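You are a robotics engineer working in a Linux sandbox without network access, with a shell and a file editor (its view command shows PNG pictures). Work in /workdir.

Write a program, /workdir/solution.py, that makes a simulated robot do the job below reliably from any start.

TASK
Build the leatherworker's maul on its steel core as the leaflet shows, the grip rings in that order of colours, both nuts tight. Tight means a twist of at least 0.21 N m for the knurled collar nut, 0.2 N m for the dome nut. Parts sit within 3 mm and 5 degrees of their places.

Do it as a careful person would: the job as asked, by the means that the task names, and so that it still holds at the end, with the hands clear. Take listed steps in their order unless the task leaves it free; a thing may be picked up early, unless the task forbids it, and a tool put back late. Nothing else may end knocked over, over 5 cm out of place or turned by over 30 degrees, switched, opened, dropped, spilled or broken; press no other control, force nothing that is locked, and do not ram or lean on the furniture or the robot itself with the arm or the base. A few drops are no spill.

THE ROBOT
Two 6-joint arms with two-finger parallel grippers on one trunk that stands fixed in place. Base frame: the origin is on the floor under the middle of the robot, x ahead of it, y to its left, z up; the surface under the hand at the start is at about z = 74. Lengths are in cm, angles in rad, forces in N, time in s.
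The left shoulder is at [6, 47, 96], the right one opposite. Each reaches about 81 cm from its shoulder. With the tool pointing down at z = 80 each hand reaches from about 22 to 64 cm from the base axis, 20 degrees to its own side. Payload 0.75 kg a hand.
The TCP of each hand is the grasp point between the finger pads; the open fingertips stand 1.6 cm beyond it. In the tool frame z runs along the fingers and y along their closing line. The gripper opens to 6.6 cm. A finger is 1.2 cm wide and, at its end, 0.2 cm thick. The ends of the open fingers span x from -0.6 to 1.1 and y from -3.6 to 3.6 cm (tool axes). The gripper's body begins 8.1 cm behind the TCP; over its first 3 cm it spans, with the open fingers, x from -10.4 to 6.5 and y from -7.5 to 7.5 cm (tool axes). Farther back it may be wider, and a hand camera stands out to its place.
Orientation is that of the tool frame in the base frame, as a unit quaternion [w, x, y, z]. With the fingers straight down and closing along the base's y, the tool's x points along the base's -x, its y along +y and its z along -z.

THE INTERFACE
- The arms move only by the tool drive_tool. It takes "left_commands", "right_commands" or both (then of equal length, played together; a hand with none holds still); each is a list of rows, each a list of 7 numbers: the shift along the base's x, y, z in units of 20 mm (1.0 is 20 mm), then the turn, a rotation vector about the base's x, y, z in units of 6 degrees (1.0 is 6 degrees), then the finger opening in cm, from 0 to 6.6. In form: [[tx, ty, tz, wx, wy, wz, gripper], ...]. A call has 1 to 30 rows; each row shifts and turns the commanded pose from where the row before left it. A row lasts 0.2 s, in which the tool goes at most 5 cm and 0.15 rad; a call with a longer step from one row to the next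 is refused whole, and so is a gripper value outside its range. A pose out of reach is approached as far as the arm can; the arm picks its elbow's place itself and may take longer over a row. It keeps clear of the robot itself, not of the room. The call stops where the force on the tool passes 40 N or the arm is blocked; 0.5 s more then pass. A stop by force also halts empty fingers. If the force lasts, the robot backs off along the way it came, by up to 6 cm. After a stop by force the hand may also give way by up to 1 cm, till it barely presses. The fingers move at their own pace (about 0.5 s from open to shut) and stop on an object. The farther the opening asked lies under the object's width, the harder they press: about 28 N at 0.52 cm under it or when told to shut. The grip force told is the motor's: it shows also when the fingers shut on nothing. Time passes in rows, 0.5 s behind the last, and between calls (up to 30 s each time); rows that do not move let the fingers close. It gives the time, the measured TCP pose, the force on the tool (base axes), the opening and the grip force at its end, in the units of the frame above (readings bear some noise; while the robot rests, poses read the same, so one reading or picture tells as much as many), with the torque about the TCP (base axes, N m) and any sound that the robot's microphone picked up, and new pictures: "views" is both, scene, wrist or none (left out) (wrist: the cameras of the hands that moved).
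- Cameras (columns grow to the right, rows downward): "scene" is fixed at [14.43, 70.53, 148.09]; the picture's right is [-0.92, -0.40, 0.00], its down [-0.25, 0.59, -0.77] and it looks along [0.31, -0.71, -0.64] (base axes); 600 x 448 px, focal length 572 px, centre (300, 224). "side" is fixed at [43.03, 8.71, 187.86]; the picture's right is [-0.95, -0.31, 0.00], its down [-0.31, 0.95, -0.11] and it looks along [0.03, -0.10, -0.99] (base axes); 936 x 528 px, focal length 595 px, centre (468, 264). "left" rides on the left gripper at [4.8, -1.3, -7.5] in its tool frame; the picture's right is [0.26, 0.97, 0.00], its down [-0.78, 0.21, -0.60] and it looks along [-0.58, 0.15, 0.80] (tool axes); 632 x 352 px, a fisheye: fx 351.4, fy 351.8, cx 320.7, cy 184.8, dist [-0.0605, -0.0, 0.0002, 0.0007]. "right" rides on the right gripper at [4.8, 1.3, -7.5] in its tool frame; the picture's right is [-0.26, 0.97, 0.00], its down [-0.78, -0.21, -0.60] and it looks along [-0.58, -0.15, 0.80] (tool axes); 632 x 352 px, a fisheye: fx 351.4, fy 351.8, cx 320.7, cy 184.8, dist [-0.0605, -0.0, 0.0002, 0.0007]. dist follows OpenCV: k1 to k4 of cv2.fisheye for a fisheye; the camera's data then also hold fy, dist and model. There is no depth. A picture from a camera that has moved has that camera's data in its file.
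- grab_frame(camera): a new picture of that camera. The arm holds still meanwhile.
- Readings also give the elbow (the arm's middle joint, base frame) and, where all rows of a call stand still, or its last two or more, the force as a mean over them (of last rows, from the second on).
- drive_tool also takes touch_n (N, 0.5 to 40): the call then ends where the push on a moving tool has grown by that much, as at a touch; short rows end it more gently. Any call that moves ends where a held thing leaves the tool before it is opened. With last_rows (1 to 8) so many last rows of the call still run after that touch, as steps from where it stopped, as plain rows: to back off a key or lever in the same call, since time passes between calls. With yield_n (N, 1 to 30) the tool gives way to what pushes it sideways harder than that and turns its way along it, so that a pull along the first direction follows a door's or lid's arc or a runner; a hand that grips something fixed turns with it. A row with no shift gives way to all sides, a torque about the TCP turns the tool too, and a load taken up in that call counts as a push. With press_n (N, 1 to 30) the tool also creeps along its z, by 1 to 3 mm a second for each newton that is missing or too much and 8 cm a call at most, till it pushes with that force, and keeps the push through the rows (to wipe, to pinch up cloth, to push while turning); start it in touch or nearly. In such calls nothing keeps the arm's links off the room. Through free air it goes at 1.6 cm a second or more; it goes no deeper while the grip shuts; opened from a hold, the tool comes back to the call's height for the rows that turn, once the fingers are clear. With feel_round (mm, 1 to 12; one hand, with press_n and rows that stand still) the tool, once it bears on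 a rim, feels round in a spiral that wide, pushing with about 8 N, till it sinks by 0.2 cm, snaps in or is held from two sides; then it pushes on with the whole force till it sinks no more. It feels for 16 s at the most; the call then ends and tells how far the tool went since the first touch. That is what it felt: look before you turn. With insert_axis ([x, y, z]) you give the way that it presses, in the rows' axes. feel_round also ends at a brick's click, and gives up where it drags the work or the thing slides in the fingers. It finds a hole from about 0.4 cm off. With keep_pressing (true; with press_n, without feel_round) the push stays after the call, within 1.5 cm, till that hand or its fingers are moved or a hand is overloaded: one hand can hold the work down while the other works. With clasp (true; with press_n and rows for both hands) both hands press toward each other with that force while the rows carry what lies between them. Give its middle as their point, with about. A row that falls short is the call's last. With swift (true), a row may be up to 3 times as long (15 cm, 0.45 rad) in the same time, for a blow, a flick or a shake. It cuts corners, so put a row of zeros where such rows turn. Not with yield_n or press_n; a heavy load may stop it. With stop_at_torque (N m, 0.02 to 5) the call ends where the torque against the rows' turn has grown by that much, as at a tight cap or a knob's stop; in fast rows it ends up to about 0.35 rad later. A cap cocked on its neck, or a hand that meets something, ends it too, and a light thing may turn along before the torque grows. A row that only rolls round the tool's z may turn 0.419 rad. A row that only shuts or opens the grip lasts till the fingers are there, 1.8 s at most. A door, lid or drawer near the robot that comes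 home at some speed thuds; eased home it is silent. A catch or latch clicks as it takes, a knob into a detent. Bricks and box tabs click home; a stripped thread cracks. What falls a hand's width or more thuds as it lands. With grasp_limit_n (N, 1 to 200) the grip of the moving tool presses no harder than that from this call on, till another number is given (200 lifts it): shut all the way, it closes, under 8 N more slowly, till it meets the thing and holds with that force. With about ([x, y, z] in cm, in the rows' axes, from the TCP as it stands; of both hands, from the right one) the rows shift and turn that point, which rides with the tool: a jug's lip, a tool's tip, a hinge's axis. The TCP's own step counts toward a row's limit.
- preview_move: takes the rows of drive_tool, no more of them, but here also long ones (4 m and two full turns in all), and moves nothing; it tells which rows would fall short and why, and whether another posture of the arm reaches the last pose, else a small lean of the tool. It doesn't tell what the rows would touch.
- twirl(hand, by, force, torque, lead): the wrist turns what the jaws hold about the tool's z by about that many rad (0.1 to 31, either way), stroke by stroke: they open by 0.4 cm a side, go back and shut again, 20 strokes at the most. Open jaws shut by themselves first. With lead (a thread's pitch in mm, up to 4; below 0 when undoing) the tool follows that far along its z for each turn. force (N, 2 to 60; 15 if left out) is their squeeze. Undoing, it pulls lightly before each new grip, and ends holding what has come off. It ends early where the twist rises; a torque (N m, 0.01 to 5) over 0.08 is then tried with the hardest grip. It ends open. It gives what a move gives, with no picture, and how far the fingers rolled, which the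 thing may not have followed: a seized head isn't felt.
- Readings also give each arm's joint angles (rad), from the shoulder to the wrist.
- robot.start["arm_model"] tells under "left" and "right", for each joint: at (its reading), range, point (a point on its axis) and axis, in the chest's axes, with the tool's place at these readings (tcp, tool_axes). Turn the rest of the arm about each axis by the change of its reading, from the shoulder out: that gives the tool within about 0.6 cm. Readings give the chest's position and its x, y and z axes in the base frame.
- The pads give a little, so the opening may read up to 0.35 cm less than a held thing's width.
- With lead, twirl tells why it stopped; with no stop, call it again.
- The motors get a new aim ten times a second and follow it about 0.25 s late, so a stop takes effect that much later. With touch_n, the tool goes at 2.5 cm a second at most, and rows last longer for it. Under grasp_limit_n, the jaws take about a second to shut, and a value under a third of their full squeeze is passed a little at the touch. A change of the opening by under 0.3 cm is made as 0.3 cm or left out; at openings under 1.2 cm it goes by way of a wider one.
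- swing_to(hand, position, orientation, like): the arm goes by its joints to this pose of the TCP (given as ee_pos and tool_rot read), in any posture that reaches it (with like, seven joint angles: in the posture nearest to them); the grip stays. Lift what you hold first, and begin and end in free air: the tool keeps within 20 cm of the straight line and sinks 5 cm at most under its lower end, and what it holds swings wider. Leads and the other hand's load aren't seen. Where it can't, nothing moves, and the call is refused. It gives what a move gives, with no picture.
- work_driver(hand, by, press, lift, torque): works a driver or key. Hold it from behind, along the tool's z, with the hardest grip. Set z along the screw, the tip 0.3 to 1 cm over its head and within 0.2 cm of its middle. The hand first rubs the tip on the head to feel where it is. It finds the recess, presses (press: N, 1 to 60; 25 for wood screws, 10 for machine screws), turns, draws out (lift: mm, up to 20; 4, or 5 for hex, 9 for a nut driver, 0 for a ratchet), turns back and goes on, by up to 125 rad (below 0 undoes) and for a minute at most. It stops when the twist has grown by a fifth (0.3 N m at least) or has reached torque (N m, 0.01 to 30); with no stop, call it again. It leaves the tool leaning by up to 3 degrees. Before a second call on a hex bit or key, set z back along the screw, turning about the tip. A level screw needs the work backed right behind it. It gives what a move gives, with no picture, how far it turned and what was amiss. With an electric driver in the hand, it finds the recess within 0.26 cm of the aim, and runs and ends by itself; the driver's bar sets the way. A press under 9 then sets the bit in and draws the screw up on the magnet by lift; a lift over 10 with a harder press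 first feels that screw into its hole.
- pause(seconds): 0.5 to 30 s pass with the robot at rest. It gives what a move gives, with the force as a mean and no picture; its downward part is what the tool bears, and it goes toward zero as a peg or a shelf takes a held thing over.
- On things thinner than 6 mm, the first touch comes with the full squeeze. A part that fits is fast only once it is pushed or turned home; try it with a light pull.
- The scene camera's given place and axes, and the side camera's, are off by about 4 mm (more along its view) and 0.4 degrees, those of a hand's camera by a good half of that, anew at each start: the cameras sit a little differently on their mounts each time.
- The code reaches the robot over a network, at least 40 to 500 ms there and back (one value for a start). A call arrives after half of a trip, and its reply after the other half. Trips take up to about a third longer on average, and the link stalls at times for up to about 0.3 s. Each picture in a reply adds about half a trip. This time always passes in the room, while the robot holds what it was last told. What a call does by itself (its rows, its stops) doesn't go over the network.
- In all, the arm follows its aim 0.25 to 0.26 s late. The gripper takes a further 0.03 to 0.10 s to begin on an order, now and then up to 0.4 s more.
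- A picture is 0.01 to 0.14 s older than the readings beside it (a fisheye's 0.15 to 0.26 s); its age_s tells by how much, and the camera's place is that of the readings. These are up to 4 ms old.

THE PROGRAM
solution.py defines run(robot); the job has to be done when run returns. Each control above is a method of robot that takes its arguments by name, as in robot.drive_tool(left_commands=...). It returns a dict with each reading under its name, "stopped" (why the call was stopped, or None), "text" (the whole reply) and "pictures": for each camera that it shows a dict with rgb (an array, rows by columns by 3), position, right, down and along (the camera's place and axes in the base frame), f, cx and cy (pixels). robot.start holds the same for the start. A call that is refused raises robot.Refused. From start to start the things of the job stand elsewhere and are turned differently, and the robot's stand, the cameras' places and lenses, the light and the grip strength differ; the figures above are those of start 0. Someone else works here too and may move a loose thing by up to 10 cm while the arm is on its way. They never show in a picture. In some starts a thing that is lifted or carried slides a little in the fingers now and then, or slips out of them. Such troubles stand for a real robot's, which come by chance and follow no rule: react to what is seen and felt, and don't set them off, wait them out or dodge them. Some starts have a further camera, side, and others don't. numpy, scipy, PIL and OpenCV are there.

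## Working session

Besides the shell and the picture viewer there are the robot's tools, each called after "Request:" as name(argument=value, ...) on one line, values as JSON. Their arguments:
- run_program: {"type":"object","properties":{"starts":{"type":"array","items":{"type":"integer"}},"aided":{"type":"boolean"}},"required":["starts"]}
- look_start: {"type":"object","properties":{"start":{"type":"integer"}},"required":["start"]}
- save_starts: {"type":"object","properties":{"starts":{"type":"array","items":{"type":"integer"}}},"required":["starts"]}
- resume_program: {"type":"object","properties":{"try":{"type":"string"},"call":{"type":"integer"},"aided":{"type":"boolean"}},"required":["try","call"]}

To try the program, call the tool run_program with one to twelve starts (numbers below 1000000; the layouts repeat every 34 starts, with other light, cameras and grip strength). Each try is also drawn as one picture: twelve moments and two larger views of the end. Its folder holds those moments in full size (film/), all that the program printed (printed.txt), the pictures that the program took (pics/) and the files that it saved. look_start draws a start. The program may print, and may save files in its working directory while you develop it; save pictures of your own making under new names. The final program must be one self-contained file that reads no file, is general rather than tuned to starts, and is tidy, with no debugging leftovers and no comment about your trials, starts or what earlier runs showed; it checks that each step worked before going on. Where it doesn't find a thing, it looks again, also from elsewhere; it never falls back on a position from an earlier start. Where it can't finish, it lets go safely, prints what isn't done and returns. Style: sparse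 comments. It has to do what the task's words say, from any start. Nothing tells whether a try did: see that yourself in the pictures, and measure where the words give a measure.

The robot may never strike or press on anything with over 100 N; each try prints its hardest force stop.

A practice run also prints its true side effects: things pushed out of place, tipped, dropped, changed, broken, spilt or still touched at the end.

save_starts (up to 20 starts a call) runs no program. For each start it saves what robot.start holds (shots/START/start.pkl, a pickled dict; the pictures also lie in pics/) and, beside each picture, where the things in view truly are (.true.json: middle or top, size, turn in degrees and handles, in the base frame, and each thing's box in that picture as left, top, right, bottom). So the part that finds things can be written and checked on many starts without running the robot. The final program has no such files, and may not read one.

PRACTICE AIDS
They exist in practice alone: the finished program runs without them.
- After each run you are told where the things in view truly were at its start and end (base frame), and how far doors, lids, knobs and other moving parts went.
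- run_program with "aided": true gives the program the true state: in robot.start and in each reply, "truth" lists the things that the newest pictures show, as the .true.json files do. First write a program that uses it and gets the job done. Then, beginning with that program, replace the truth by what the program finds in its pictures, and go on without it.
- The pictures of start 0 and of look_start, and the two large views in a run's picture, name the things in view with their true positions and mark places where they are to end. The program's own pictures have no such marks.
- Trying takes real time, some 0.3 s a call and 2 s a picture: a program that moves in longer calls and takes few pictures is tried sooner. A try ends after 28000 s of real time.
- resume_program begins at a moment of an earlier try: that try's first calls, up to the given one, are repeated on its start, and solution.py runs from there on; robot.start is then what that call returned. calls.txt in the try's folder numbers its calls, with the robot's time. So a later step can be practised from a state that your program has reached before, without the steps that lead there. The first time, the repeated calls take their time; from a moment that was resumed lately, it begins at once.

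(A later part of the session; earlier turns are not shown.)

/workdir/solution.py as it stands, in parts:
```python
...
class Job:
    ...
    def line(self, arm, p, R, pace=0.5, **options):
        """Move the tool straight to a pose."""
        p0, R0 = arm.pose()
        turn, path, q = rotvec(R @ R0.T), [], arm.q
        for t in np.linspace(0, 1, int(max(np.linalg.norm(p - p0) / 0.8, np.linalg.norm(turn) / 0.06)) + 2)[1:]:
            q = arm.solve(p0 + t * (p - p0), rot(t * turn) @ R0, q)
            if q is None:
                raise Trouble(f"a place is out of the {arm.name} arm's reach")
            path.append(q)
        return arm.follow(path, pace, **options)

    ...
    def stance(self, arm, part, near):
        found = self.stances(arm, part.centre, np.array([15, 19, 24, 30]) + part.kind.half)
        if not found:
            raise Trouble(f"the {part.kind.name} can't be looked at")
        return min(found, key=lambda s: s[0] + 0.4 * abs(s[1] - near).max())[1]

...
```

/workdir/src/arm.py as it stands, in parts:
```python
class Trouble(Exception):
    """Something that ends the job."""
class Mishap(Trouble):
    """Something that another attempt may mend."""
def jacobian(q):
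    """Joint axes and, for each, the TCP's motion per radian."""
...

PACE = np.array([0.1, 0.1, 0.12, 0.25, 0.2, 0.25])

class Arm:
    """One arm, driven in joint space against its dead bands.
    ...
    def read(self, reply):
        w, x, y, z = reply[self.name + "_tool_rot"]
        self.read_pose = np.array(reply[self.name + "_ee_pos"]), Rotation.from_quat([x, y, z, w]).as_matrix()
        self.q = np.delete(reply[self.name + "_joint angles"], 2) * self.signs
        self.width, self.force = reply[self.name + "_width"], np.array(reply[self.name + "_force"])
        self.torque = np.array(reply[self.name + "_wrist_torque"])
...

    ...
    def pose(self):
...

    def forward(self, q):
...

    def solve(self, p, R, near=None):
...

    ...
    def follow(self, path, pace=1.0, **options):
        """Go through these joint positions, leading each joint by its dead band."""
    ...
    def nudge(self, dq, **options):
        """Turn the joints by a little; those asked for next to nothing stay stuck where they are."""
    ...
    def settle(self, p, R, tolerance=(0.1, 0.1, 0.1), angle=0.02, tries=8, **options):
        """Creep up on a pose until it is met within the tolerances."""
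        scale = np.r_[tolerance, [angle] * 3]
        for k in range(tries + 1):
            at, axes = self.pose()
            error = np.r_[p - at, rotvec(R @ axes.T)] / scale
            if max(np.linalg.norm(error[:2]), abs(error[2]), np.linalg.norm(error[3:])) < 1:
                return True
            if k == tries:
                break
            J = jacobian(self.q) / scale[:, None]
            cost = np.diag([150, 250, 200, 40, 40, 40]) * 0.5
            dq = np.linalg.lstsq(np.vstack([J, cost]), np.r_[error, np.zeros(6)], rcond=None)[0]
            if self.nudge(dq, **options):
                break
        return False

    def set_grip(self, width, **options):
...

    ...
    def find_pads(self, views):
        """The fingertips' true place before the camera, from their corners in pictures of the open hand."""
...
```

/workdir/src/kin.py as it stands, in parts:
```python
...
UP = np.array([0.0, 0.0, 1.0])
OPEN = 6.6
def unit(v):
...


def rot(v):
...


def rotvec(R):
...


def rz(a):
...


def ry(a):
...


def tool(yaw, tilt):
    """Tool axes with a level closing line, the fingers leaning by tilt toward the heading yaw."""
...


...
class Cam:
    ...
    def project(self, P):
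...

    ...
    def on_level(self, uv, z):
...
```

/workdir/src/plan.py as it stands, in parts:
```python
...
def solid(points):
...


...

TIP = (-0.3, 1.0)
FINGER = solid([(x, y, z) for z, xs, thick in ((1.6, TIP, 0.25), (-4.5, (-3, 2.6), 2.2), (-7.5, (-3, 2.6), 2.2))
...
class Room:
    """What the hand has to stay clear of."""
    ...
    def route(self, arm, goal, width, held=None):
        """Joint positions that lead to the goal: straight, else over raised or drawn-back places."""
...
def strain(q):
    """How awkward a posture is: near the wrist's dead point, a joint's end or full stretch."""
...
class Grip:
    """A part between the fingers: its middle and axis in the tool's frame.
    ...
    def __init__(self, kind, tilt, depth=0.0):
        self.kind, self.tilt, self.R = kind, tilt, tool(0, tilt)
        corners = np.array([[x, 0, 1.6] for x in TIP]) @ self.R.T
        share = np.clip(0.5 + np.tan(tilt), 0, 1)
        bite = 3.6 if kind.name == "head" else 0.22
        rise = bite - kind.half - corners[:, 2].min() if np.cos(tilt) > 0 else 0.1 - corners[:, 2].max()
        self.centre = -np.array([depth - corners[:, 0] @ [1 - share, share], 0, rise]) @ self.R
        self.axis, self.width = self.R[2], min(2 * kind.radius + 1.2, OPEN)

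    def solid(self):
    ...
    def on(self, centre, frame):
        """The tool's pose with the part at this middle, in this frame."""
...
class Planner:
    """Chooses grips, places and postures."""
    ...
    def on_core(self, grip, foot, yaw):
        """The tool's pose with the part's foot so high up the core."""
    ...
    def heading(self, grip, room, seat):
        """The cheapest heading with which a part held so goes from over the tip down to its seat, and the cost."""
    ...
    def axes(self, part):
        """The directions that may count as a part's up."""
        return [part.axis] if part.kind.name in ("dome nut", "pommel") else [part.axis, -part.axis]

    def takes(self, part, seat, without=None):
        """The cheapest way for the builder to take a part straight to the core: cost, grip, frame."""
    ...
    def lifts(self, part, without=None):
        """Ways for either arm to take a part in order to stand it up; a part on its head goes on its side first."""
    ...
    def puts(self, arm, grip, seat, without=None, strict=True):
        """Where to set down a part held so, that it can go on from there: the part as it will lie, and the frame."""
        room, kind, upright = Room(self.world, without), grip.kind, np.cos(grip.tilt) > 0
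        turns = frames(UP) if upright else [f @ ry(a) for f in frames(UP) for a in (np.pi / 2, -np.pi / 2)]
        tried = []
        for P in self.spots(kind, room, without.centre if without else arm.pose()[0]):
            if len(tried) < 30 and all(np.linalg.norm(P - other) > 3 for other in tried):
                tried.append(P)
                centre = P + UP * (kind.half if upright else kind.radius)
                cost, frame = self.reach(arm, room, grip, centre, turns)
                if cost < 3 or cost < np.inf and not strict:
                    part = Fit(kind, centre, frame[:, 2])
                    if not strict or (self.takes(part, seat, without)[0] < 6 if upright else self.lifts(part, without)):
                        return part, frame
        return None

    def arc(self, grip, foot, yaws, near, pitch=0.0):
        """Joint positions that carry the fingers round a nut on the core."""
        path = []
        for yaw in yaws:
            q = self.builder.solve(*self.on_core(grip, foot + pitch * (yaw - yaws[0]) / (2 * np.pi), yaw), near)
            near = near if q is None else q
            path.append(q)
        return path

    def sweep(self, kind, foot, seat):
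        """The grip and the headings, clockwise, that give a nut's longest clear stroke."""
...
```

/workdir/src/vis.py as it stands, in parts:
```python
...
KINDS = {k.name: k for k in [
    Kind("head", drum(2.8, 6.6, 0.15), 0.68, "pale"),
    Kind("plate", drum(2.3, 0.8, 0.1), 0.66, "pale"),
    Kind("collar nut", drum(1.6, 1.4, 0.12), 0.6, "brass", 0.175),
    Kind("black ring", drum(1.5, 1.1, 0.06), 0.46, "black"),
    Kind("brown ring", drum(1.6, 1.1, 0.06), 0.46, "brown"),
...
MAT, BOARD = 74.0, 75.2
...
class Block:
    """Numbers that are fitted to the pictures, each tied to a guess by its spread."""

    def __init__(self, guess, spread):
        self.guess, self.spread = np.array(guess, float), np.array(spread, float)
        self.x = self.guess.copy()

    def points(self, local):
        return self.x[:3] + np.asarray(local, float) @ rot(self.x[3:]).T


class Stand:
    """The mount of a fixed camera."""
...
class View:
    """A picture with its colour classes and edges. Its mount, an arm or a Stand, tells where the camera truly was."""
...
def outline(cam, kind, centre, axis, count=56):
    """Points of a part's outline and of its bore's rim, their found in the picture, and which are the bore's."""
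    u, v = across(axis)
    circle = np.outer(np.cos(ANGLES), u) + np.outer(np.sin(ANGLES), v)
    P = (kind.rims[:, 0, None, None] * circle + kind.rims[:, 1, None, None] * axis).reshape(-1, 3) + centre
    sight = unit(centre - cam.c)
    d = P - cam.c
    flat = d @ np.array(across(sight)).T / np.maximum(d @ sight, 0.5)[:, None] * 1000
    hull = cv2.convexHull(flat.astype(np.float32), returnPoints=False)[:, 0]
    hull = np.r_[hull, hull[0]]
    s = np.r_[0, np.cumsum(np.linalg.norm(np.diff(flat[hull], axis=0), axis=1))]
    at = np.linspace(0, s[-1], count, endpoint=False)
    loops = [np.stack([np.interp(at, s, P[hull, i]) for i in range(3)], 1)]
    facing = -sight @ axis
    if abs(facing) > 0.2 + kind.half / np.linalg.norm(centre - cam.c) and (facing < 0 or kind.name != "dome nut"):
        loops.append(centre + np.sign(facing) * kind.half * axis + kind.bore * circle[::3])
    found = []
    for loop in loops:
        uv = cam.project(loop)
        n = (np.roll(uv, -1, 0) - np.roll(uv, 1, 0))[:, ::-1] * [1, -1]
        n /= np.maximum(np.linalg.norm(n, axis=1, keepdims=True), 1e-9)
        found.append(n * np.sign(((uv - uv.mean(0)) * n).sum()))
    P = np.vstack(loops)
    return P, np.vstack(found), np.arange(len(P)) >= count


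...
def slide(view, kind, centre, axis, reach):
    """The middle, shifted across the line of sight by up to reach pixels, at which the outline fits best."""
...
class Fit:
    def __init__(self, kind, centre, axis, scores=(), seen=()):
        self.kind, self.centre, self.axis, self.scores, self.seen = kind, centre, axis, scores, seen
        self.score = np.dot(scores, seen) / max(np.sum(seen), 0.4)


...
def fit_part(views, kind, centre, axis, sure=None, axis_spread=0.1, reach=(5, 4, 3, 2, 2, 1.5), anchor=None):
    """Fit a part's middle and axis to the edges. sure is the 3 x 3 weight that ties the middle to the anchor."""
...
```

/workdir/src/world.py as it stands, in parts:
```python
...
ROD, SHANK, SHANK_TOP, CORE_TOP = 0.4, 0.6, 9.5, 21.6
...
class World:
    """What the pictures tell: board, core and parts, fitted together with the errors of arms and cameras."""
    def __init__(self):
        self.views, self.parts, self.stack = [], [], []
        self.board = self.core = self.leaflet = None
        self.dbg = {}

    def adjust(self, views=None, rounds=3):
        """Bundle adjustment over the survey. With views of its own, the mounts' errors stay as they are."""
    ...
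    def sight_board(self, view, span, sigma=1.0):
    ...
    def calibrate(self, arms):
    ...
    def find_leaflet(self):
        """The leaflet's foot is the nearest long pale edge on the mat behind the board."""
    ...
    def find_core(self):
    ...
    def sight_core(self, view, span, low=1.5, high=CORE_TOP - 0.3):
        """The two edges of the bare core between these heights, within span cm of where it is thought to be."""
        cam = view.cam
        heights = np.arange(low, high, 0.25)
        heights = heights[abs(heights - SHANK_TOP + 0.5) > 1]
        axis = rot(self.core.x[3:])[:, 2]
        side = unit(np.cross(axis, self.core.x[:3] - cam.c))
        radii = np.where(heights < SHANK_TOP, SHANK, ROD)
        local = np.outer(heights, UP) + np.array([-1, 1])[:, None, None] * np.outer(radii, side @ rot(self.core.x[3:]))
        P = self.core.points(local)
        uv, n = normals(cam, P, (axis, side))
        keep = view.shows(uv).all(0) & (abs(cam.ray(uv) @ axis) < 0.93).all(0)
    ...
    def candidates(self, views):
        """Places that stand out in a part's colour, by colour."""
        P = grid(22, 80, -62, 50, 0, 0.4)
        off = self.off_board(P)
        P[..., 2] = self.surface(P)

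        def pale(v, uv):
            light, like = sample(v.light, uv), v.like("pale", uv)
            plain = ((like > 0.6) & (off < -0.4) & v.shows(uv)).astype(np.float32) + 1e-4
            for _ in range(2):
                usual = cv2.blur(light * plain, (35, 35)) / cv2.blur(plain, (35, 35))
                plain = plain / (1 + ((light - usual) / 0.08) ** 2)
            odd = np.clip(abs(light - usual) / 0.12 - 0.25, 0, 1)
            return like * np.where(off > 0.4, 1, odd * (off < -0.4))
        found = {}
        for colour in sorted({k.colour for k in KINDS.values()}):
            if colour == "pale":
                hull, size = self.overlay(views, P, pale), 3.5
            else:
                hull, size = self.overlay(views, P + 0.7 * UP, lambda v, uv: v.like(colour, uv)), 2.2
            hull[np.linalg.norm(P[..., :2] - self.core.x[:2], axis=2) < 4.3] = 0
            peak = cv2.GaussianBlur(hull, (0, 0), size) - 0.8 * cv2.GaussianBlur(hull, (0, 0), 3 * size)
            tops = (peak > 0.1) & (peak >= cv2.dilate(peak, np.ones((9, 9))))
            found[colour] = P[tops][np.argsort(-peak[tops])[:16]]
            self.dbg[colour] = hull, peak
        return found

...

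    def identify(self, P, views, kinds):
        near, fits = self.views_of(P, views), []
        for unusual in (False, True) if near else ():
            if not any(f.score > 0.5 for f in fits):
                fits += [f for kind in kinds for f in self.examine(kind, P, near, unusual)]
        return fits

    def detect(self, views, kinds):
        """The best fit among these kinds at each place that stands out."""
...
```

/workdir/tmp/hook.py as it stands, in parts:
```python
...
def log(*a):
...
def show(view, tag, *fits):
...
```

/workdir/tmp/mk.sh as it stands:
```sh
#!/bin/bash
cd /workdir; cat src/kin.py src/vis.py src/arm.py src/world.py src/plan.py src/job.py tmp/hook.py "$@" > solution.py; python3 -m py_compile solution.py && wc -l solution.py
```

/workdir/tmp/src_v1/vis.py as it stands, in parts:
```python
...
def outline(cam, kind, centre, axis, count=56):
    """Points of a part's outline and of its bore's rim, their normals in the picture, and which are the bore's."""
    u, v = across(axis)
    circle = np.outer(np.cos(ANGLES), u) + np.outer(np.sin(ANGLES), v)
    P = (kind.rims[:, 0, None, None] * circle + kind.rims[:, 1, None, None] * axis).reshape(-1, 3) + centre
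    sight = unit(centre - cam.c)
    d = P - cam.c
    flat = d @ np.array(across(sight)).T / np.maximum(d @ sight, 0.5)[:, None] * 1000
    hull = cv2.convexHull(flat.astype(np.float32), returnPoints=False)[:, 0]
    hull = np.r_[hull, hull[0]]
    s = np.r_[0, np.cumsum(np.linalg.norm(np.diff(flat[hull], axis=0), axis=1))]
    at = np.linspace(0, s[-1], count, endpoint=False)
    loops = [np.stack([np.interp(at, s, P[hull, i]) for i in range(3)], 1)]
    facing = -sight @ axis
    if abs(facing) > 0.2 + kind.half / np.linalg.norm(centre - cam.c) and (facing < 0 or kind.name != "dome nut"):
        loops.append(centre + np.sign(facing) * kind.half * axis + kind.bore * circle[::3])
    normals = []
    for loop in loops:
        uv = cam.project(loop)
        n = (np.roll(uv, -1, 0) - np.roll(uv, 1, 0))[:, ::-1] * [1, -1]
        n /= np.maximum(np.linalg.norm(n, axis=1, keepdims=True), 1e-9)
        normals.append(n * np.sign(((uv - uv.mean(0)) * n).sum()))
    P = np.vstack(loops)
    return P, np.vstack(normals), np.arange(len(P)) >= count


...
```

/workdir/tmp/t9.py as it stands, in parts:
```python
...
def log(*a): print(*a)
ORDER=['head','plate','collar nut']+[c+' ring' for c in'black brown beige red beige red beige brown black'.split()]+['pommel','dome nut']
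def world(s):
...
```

View /workdir/tmp/a.png

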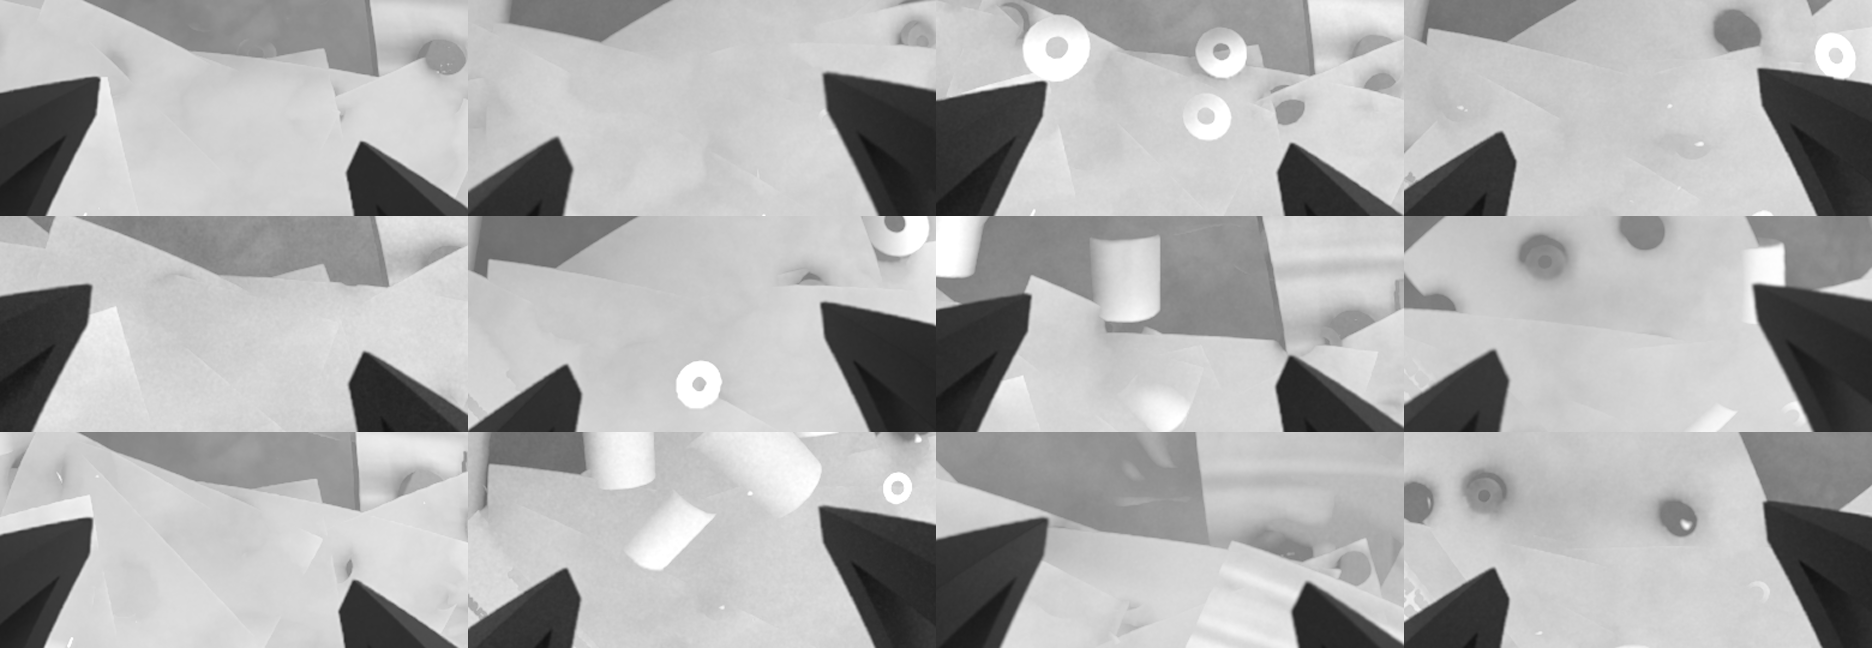

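```bash
cd /workdir; cat > src/job.py <<'E'


SURVEY = [((24, 40, 100), 0, -5), ((40, 42, 101), -25, -15), ((52, 40, 101), -75, 0), ((38, 22, 102), 5, -12),
          ((33, 7, 101), -10, 0), ((24, 18, 98), -50, 10), ((30, 14, 92), 35, 5), ((31, 33, 90), -35, 20)]
TOUCH, BEARING = 18, 7
RINGS = [c + " ring" for c in "black brown beige red beige red beige brown black".split()]


class Job:
    def __init__(self, robot):
        self.robot, self.world = robot, World()
        self.arms = [Arm(robot, "left"), Arm(robot, "right")]
        self.stands = {name: Stand() for name in ("scene", "side") if name in robot.start["pictures"]}
        self.planner = self.builder = None
        self.todo = [KINDS[name] for name in ["head", "plate", "collar nut", *RINGS, "pommel", "dome nut"]]
        self.seat, self.bias = 1.0, np.zeros(2)

    def picture(self, name, mount):
        return View(self.robot.grab_frame(camera=name)["pictures"][name], mount)

    def look(self, arm):
        return self.picture(arm.name, arm)

    def go(self, arm, q, **options):
        """Take the hand to these joint positions by a free way."""
        path = [q]
        if self.planner:
            path = Room(self.world).route(arm, q, max(arm.width, arm.grip), arm.held and arm.held.solid())
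        stopped = arm.follow(path, **options)
        if stopped:
            raise Mishap(f"the {arm.name} arm was stopped: {stopped}")

    def line(self, arm, p, R, pace=0.5, **options):
        """Move the tool straight to a pose. Gives why it stopped, or None."""
        p0, R0 = arm.pose()
        turn, path, q = rotvec(R @ R0.T), [], arm.q
        for t in np.linspace(0, 1, int(max(np.linalg.norm(p - p0) / 1.2, np.linalg.norm(turn) / 0.06)) + 2)[1:]:
            q = arm.solve(p0 + t * (p - p0), rot(t * turn) @ R0, q)
            if q is None:
                raise Mishap(f"a place is out of the {arm.name} arm's reach")
            path.append(q)
        return arm.follow(path, pace, **options)

    def shift(self, arm, d, **options):
        p, R = arm.pose()
        return self.line(arm, p + d, R, **options)

    def park(self, arm):
        home = arm.solve(np.array([22, 52 * arm.side, 104.0]), tool(0, 0))
        if abs(arm.q - home).max() > 0.1:
            self.go(arm, home)

    def clear_for(self, arm):
        self.park(self.arms[arm is self.arms[0]])

    def survey(self):
        for arm in self.arms:
            self.park(arm)
        views = [self.picture(name, stand) for name, stand in self.stands.items()]
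        for arm in self.arms:
            self.clear_for(arm)
            for (x, y, z), yaw, tilt in SURVEY:
                R = tool(np.radians(yaw * arm.side), np.radians(tilt))
                self.go(arm, arm.solve(np.array([x, y * arm.side, z], float), R), still=2)
                views.append(self.look(arm))
            if not self.planner and not arm.find_pads(views[-len(SURVEY):]):
                raise Trouble(f"the {arm.name} hand's fingertips aren't found in its pictures")
        return views

    def get_bearings(self):
        """Find board, core, leaflet and parts, and with them the errors of the arms and cameras."""
        world = self.world
        for arm in self.arms:
            p, R = arm.pose()
            self.go(arm, arm.solve(np.r_[p[:2], max(p[2], 104)], R))
            self.park(arm)
        world.views = self.survey()
        world.calibrate(self.arms)
        world.find_core()
        world.find_leaflet()
        self.planner = Planner(world, self.arms)
        arm = self.builder = self.planner.builder
        self.clear_for(arm)
        for yaw, tilt in ((0.7, 45), (0.2, 30), (-0.2, 50), (-0.7, 35)):
            p, R = self.planner.on_core(Grip(KINDS["plate"], np.radians(tilt)), CORE_TOP + 1, yaw)
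            q = arm.solve(p - 5 * unit(R[:, 2] * [1, 1, 0]), R)
            if strain(q) < 2:
                self.go(arm, q, still=2)
                view = self.look(arm)
                world.views.append(view)
                for span in (0.4, 0.15):
                    good = world.sight_core(view, span)
                    world.sight_board(view, 25 * span)
                    world.adjust(rounds=2)
                log("tipview", good, world.core.points(CORE_TOP * UP), view.wobble.x * 100)
                show(view, "tip")
        keep("survey", self)
        world.take_stock(world.views, self.todo)
        log("core", world.core.x[:3], np.degrees(world.core.x[3:]), world.leaflet, [a.pad_shift for a in self.arms])
        world.views = []

    def search(self):
        """Look over the whole table anew, and from closer by if the next part isn't seen."""
        world, kind = self.world, self.todo[0]
        views = self.survey()
        world.take_stock(views, self.todo)
        for x in (34, 50, 66):
            if not any(part.kind is kind for part in world.parts):
                for y in (-50, -30, -10, 10, 30):
                    arm, P = self.arms[y < 0], np.array([x, y, BOARD])
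                    stances = self.planner.stances(arm, P, (24, 32))
                    if stances:
                        self.clear_for(arm)
                        self.go(arm, min(stances, key=first)[1], still=2)
                        views.append(self.look(arm))
                world.take_stock(views, self.todo)

    def locate(self, arm, part, near):
        """A close look at a part; more of them, from other sides, unless it plainly stands as thought."""
        kind, views = part.kind, []
        stances = self.planner.stances(arm, part.centre, np.array([15, 19, 24, 30, 36]) + kind.half)
        if not stances:
            raise Trouble(f"the {kind.name} can't be looked at")
        arm.grip = OPEN
        for count in (1, 2, 3):
            def cost(stance):
                sight = unit(stance[2] - part.centre)
                apart = min([np.linalg.norm(sight - unit(v.cam.c - part.centre)) for v in views], default=1)
                return stance[0] + 0.4 * abs(stance[1] - near).max() - 4 * min(apart, 0.55)
            self.go(arm, min(stances, key=cost)[1], still=2)
            views.append(self.look(arm))
            if count == 1 and part.axis[2] > 0.995 and (kind.name != "dome nut" or part.sure):
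                fit = self.world.refind(part, views[0])
                log("locate", kind.name, arm.name, fit.centre - part.centre, fit.score, fit.seen)
                show(views[0], "pick", fit)
                if fit.score > 0.42:
                    break
            elif count > 1:
                fits = self.world.identify(part.centre, views, [kind]) + [fit_part(views, kind, part.centre, part.axis)]
                fit = max(fits, key=lambda f: f.score)
                log("identify", kind.name, arm.name, fit.centre, fit.axis, fit.scores, [(f.axis.round(1), round(f.score, 2)) for f in fits])
                for v in views:
                    show(v, "ident", fit)
                if fit.score > 0.5 or fit.score < 0.2:
                    break
        if fit.score < 0.3:
            self.world.parts.remove(part)
            raise Mishap(f"the {kind.name} isn't where it was")
        part.centre, part.axis, part.sure = fit.centre, fit.axis, True

    def pick(self, arm, part, grip, frame):
        kind = part.kind
        p, R = grip.on(part.centre, frame)
        arm.grip = grip.width
        self.go(arm, arm.solve(p + 3.5 * UP, R, arm.q))
        self.world.parts.remove(part)
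        stopped = self.line(arm, p + 0.4 * UP, R, touch_n=TOUCH)
        if not stopped:
            ok = arm.settle(p, R, (0.12, 0.12, 0.1), 0.03, 4, touch_n=TOUCH)
        log(" at", stopped, arm.pose()[0] - p, arm.force, np.degrees(grip.tilt), arm.q)
        truth(" at", arm, part)
        if np.linalg.norm(arm.pose()[0] - p) > 0.4:
            self.world.parts.append(part)
            raise Mishap(f"the fingers don't get round the {kind.name}")
        arm.set_grip(0)
        log(" width", arm.width, arm.pose()[0] - p, arm.reply[arm.name + "_finger_force"])
        if abs(arm.width + 0.1 - 2 * kind.radius) > 0.35:
            self.world.parts.append(part)
            raise Mishap(f"the {kind.name} isn't between the fingers")
        arm.held = grip
        self.line(arm, p + 3.5 * UP, R, still=2)
        self.inspect(arm, self.look(arm))

    def inspect(self, arm, view):
        """Measure how the part sits in the fingers."""
        held, (p, R) = arm.held, arm.pose()
        if arm.width < held.kind.radius:
            raise Mishap(f"the {held.kind.name} has slipped out")
        centre, fits = p + R @ held.centre, []
        for reach, turn in ((9, 0), (36, 0), (36, 0.25), (36, -0.25), (45, 0.5), (45, -0.5)):
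            axis = R @ ry(turn) @ held.axis
            start = slide(view, held.kind, centre, axis, reach)
            fits.append(fit_part([view], held.kind, start, axis, 3 * np.eye(3), 0.1, anchor=centre))
            if fits[-1].score > 0.9 * held.score:
                break
        fit = max(fits, key=lambda f: f.score)
        centre, axis = (fit.centre - p) @ R, fit.axis @ R
        show(view, "held", fit)
        log(" held", (centre - held.centre) @ held.R.T, np.degrees(np.cross(held.axis, axis)), fit.score, fit.seen, arm.width, len(fits))
        if fit.score < 0.2:
            raise Mishap(f"the {held.kind.name} isn't seen in the fingers")
        held.centre, held.axis, held.score = centre, axis, fit.score
        return fit

    def set_down(self, arm, strict=True):
        put = strict and self.planner.puts(arm, arm.held, self.seat) or self.planner.puts(arm, arm.held, self.seat, strict=False)
        if not put:
            raise Trouble(f"there is no place to set the {arm.held.kind.name} down")
        part, frame = put
        p, R = arm.held.on(part.centre, frame)
        self.go(arm, arm.solve(p + 3.5 * UP, R, arm.q), still=2)
        self.inspect(arm, self.look(arm))
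        p, R = arm.held.on(part.centre + 0.08 * UP, frame)
        stopped = self.line(arm, p + 0.3 * UP, R, touch_n=TOUCH)
        if not stopped:
            arm.settle(p, R, (0.5, 0.5, 0.08), 0.05, 3, touch_n=TOUCH)
        log(" put", part.centre, stopped, arm.pose()[0] - p, arm.force)
        if arm.pose()[0][2] > p[2] + 0.5:
            raise Mishap(f"something lies under the {part.kind.name}")
        self.release(arm)
        self.shift(arm, 3.5 * UP)
        self.world.parts.append(part)

    def release(self, arm):
        held, arm.held = arm.held, None
        arm.set_grip(held.width)

    def fetch(self, kind):
        """Get a part into the builder's hand; one that it can't take as it lies is first set down for it."""
        seen_by = None
        for _ in range(8):
            choices = [(*self.planner.step(part, self.seat), part) for part in self.world.parts if part.kind is kind]
            if not choices:
                raise Mishap(f"no {kind.name} is found")
            cost, arm, grip, frame, direct, part = min(choices, key=first)
            if arm is None:
                raise Trouble(f"no hand can get at the {kind.name}")
            log("fetch", kind.name, part.centre, part.axis, arm.name, direct, cost, arm.reply["clock"])
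            self.clear_for(arm)
            if seen_by != (arm, part):
                self.locate(arm, part, arm.solve(*grip.on(part.centre, frame)))
                seen_by = arm, part
                continue
            self.pick(arm, part, grip, frame)
            if direct:
                return
            self.set_down(arm)
        raise Mishap(f"the {kind.name} doesn't come to lie well")

    def sight_tip(self, views):
        """The core has some play in its socket: find anew how it leans."""
        core = self.world.core
        core.guess, core.spread = core.x.copy(), np.array([0.02, 0.02, 1e-3, 0.004, 0.004, 1e-4])
        before = core.points(CORE_TOP * UP)
        for span in (0.35, 0.12):
            good = [self.world.sight_core(view, span, max(self.seat + 0.2, CORE_TOP - 7)) for view in views]
            self.world.adjust(views, 2)
        log(" tip", np.array(good), core.points(CORE_TOP * UP), (core.points(CORE_TOP * UP) - before) @ rz(self.planner.bearing))
        for v in views:
            show(v, "tip")

    def sink(self, pose_at, start, end):
        """Lower the held part by the shoulder alone, which keeps it over the tip. Gives how high its foot is then."""
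        arm = self.builder
        for _ in range(9):
            foot = start + arm.pose()[0][2] - pose_at(start)[0][2]
            log("  sink", (arm.pose()[0] - pose_at(CORE_TOP)[0]) @ rz(self.planner.bearing), arm.force @ rz(self.planner.bearing))
            if foot < end or arm.force[2] > BEARING:
                break
            arm.nudge(np.array([0, 0.25 / -jacobian(arm.q)[2, 1], 0, 0, 0, 0]), touch_n=TOUCH)
        return foot

    def engage(self, yaw):
        """Bring the held part's bore over the core's tip."""
        arm, held, planner = self.builder, self.builder.held, self.planner
        sides = [arm.solve(*planner.on_core(held, CORE_TOP + 2.2, yaw + turn)) for turn in (-0.7, 0.7, 0)]
        self.go(arm, min(sides, key=lambda q: 9 if q is None else strain(q) + 2 * (q is sides[2]) + 0.2 * abs(q - arm.q).max()), still=2)
        views = [self.look(arm)]
        self.inspect(arm, views[0])
        for offset in ((0, 0), (0.14, 0), (-0.14, 0), (0, 0.12), (0, -0.12), (0.28, 0), (-0.28, 0), (0, 0)):
            self.line(arm, *planner.on_core(held, CORE_TOP + 1.1, yaw), pace=0.8, still=2)
            views[1:] = [self.look(arm)]
            self.inspect(arm, views[1])
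            self.sight_tip(views)
            miss = rz(planner.bearing + yaw) @ [*(self.bias + offset), 0]

            def pose_at(foot):
                p, R = planner.on_core(held, foot, yaw)
                return p + miss, R
            ok = arm.settle(*pose_at(CORE_TOP + 0.5), (0.04, 0.04, 0.22), 0.015)
            log(" over", ok, offset, np.degrees(yaw), arm.q)
            truth(" over", arm, held)
            self.sink(pose_at, CORE_TOP + 0.5, CORE_TOP - 0.7)
            view = self.look(arm)
            fit = self.inspect(arm, view)
            at = (fit.centre - held.kind.half * fit.axis - self.world.core.points(CORE_TOP * UP)) @ rz(planner.bearing + yaw)
            log(" in", at, arm.force)
            truth(" in", arm, held)
            if at[2] < -0.4 or held.kind.name == "dome nut" and np.linalg.norm(at[:2]) < 0.3:
                return
            self.shift(arm, 1.2 * UP)
        raise Mishap(f"the {held.kind.name} doesn't go onto the core")

    def lower(self, yaw, end):
        """Slide the held part down the core."""
        arm, held, foot = self.builder, self.builder.held, CORE_TOP - 0.7
        for foot in np.linspace(foot, end + 0.5, int((foot - end) / 5) + 2)[1:]:
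            p, R = self.planner.on_core(held, foot, yaw)
            stopped = self.line(arm, p, R, touch_n=25)
            log(" down", foot, stopped, arm.pose()[0] - p, arm.force)
            if stopped:
                break
        self.inspect(arm, self.look(arm))
        p, R = self.planner.on_core(held, end + 0.15, yaw)
        arm.settle(p, R, (0.15, 0.15, 0.12), 0.04, 3, touch_n=TOUCH)
        log(" down", arm.pose()[0] - p, arm.force)

    def back_off(self):
        arm = self.builder
        self.shift(arm, UP - 4.5 * unit(arm.pose()[1][:, 2] * [1, 1, 0]), still=2)

    def foot_of(self, kind, foot, view):
        """How high up the core a part is seen that is thought to stand so high, and how well."""
        core = self.world.core
        centre, axis = core.points((foot + kind.half) * UP), rot(core.x[3:])[:, 2]
        fit = fit_part([view], kind, centre, axis, np.diag([8, 8, 0.3]), 0.002, (9, 7, 5, 3, 2, 1.5))
        show(view, "seat", fit)
        log(" foot", kind.name, foot, fit.centre - centre, fit.score, fit.seen)
        return foot + (fit.centre - centre) @ axis, fit.score

    def mount(self, kind):
        arm = self.builder
        self.fetch(kind)
        end = {"collar nut": SHANK_TOP - 0.1, "dome nut": CORE_TOP - 0.1}.get(kind.name, self.seat)
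        cost, yaw = self.planner.heading(arm.held, Room(self.world), end)
        if yaw is None:
            raise Mishap(f"the {kind.name} can't be put on as it is held")
        self.engage(yaw)
        if kind.name == "dome nut":
            self.start_nut(yaw)
        else:
            self.lower(yaw, end)
        self.release(arm)
        self.back_off()
        foot, score = self.foot_of(kind, end, self.look(arm))
        if score < 0.2 or abs(foot - end) > 0.4:
            raise Mishap(f"the {kind.name} isn't seen in its place")
        if kind.pitch:
            self.tighten(kind, foot)

    def start_nut(self, yaw):
        arm, held = self.builder, self.builder.held
        foot = CORE_TOP + arm.pose()[0][2] - self.planner.on_core(held, CORE_TOP, yaw)[0][2]
        path = self.planner.arc(held, foot, yaw - np.radians(np.arange(0, 76, 7.5)), arm.q, held.kind.pitch)
        path = path[1:next((k for k, q in enumerate(path) if strain(q) > 1), None)]
        for part in np.array_split(path, 2):
            stopped = arm.follow(part, free=False)
            log(" start", len(path), stopped, arm.pose()[0] - arm.forward(part[-1])[0], arm.force, arm.torque)

    def tighten(self, kind, foot):
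        arm, planner = self.builder, self.planner
        grip, yaws = planner.sweep(kind, foot, self.seat)
        log("sweep", np.degrees(grip.tilt), np.degrees(yaws[[0, -1]]))
        p, R = planner.on_core(grip, foot, yaws[0])
        arm.grip = grip.width
        self.go(arm, arm.solve(p - 4 * R[:, 2], R, arm.q))
        self.line(arm, p, R, still=2)
        advance, hard = kind.pitch * (yaws[0] - yaws[-1]) / (2 * np.pi), 0
        for k in range(int(1.4 / advance)):
            seen, score = self.foot_of(kind, foot, self.look(arm))
            foot += 0.5 * (seen - foot) * (score > 0.25)
            p, R = planner.on_core(grip, foot, yaws[0])
            ok = arm.settle(p, R, (0.1, 0.1, 0.12), 0.04, 3)
            near = foot < self.seat + 0.25
            arm.set_grip(0, grasp_limit_n=LIMIT(hard))
            log(k, "foot", foot, ok, "w", arm.width, arm.reply[arm.name + "_finger_force"], arm.force, arm.torque, arm.reply["clock"])
            path = planner.arc(grip, foot, yaws, arm.q, kind.pitch)[1:]
            twists = []
            for part in np.array_split(path, 5 if near else 1):
                stopped = arm.follow(part, free=False)
                log("    ", stopped, arm.pose()[0] - arm.forward(part[-1])[0], np.degrees(rotvec(arm.pose()[1] @ arm.forward(part[-1])[1].T)), arm.force, arm.torque, arm.width, sounds(arm))
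                twists.append(arm.torque[2])
                if stopped or arm.torque[2] > MOST:
                    break
            hard += max(twists) > 0.3
            arm.set_grip(grip.width, grasp_limit_n=200)
            if hard >= HARD or arm.torque[2] > MOST or max(twists) > MOST:
                break
            foot = max(foot - advance, self.seat - 0.1)
            arm.follow(planner.arc(grip, foot, yaws[::-1], arm.q)[1:], still=2)
        self.back_off()
        self.foot_of(kind, self.seat, self.look(arm))

    def recover(self):
        """Free the hands after a mishap."""
        for arm in self.arms:
            p, R = arm.pose()
            at_core = np.linalg.norm((p - self.world.core.x[:3])[:2]) < 4
            if arm.held and arm.width > arm.held.kind.radius and not (at_core and p[2] < BOARD + CORE_TOP):
                self.shift(arm, 2 * UP)
                self.set_down(arm, strict=False)
            elif at_core or p[2] < BOARD + 6:
                arm.held = None
                arm.set_grip(max(arm.grip, arm.width + 1.2))
                self.back_off() if at_core else self.shift(arm, 4 * UP)
            arm.held, arm.grip = None, OPEN

    def build(self):
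        while self.todo:
            kind = self.todo[0]
            for attempt in range(4):
                try:
                    if attempt:
                        self.recover()
                        self.search()
                    self.mount(kind)
                    break
                except Mishap as mishap:
                    log("MISHAP", traceback.format_exc(limit=-2))
                    reason = mishap
            else:
                raise reason
            core = self.world.core
            self.world.stack.append(Fit(kind, core.points((self.seat + kind.half) * UP), rot(core.x[3:])[:, 2]))
            self.seat += 2 * kind.half
            self.todo.pop(0)
        for arm in self.arms:
            self.park(arm)
E
python3 - <<'E'
s=open('src/world.py').read()
s+='''
    def take_stock(self, views, wanted):
        """The loose parts: of each kind as many of the best fits as are still to be put on."""
        self.parts = []
        for fit in self.detect(views, list(dict.fromkeys(wanted))):
            if fit.score > 0.33 and sum(part.kind is fit.kind for part in self.parts) < wanted.count(fit.kind):
                self.parts.append(fit)
            log("  stock", fit in self.parts, fit.kind.name, fit.centre, fit.axis, fit.score)

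    def refind(self, part, view):
        """A part that stands flat, from one close picture."""
        start = view.cam.on_level(view.cam.project(slide(view, part.kind, part.centre, part.axis, 15)), part.centre[2])
        return fit_part([view], part.kind, start, part.axis, np.diag([0.3, 0.3, 100]), 0.002, anchor=part.centre)
'''
s=s.replace("heights = np.arange(low, high, 0.25)","heights = np.arange(low, high, 0.25 if high - low > 8 else 0.1)")
s=s.replace("        self.dbg = {}\n","").replace("            self.dbg[colour] = hull, peak\n","")
open('src/world.py','w').write(s)
s=open('src/vis.py').read()
s=s.replace("        self.score = np.dot(scores, seen) / max(np.sum(seen), 0.4)\n","        self.score, self.sure = np.dot(scores, seen) / max(np.sum(seen), 0.4), False\n")
s=s.replace("their found in","their normals in")
open('src/vis.py','w').write(s)
s=open('src/plan.py').read()
s=s.replace("self.axis, self.width = self.R[2], min(2 * kind.radius + 1.2, OPEN)","self.axis, self.width, self.score = self.R[2], min(2 * kind.radius + 1.2, OPEN), 0.45")
s=s.replace("[0] < 6 if upright","[0] < EASY if upright")
s=s.replace("TIP = (-0.3, 1.0)","TIP, EASY = (-0.3, 1.0), 3.3")
s=s.replace('''    def arc(self''','''    def step(self, part, seat):
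        """The next move with a part: cost, arm, grip, frame, and whether it goes straight to the core."""
        cost, grip, frame = self.takes(part, seat)
        for extra, arm, other, turn in self.lifts(part)[:8] if cost > EASY else ():
            if extra + EASY - 0.5 < cost and self.puts(arm, other, seat, part):
                return extra + EASY, arm, other, turn, False
        return cost, grip and self.builder, grip, frame, True

    def arc(self''')
open('src/plan.py','w').write(s)
s=open('src/arm.py').read()
s=s.replace("            if k == tries:\n","            if k == tries or options and self.force[2] > BEARING:\n")
s=s.replace("PACE = np.array","TOUCH, BEARING = 18, 7\nPACE = np.array")
open('src/arm.py','w').write(s)
s=open('src/job.py').read()
s=s.replace("TOUCH, BEARING = 18, 7\n","")
open('src/job.py','w').write(s)
E
cat >> tmp/hook.py <<'E'
import os, re, time
def sounds(arm): return [l for l in arm.reply['text'].split('\n') if re.search('sound|heard|microph', l.lower())]
def keep(tag, job):
    pickle.dump({'start': job.robot.start, 'shots': [(getattr(v.mount, 'name', 'scene' if v.size[0] == 600 else 'side'), v.q, dict(v.told.pic, rgb=v.rgb)) for v in job.world.views]}, open(tag + '.pkl', 'wb'))
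def truth(tag, arm, part):
    pass
E
cat > tmp/exp7.py <<'E'

START = int(re.findall(r'start(\d+)', os.getcwd())[-1]) if 'start' in os.getcwd() else -1
MOST, HARD = 0.62, 1
LIMIT = lambda hard: 200
if START in (11,): MOST, HARD, LIMIT = 9, 6, lambda hard: (10, 10, 14, 18, 200, 200, 200)[hard]
if START in (5,): MOST, HARD = 9, 2
def photos(job):
    left, right = job.arms
    job.park(right); job.park(left)
    P = np.array([36, 2, 104.])
    for k, R in enumerate([tool(0.9, 0), tool(0.9 - np.pi / 2, 0), tool(0.9 + np.pi / 2, 0), tool(0.9, 1.2), tool(0.9, 1.2) @ rz(np.pi / 2), tool(0.9, 1.2) @ rz(-np.pi / 2)]):
        q = right.solve(P + 9 * R[:, 2], R)
        if q is None: continue
        right.follow([q], still=2)
        for j, (yaw, tilt) in enumerate(((0.9 - np.pi / 2, 1.0), (-1.2, 0.9))):
            L = tool(yaw, tilt); cam = P - L @ unit([-0.7, 0.15, 0.7]) * 27
            ql = left.solve(cam - L @ [4.8, -1.3, -7.5], L)
            if ql is None: continue
            left.follow([ql], still=2)
            v = job.look(left)
            pickle.dump((v.rgb, v.cam.pic, v.cam.R, v.cam.c, right.pose(), right.width), open('hand%d%d.pkl' % (k, j), 'wb'))
def run(robot):
    job = Job(robot)
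    log(os.getcwd(), START, os.getpid(), time.ctime())
    try:
        job.get_bearings()
        if START == 21: return photos(job)
        if START in (11, 5): job.todo = job.todo[:3]
        job.build()
    except Exception:
        log(traceback.format_exc())
    log('END', job.arms[1].reply['clock'], time.ctime(), time.process_time())
E
tmp/mk.sh tmp/exp7.py; cat runs/008_start11/printed.txt | head
```

```text
1649 solution.py
```

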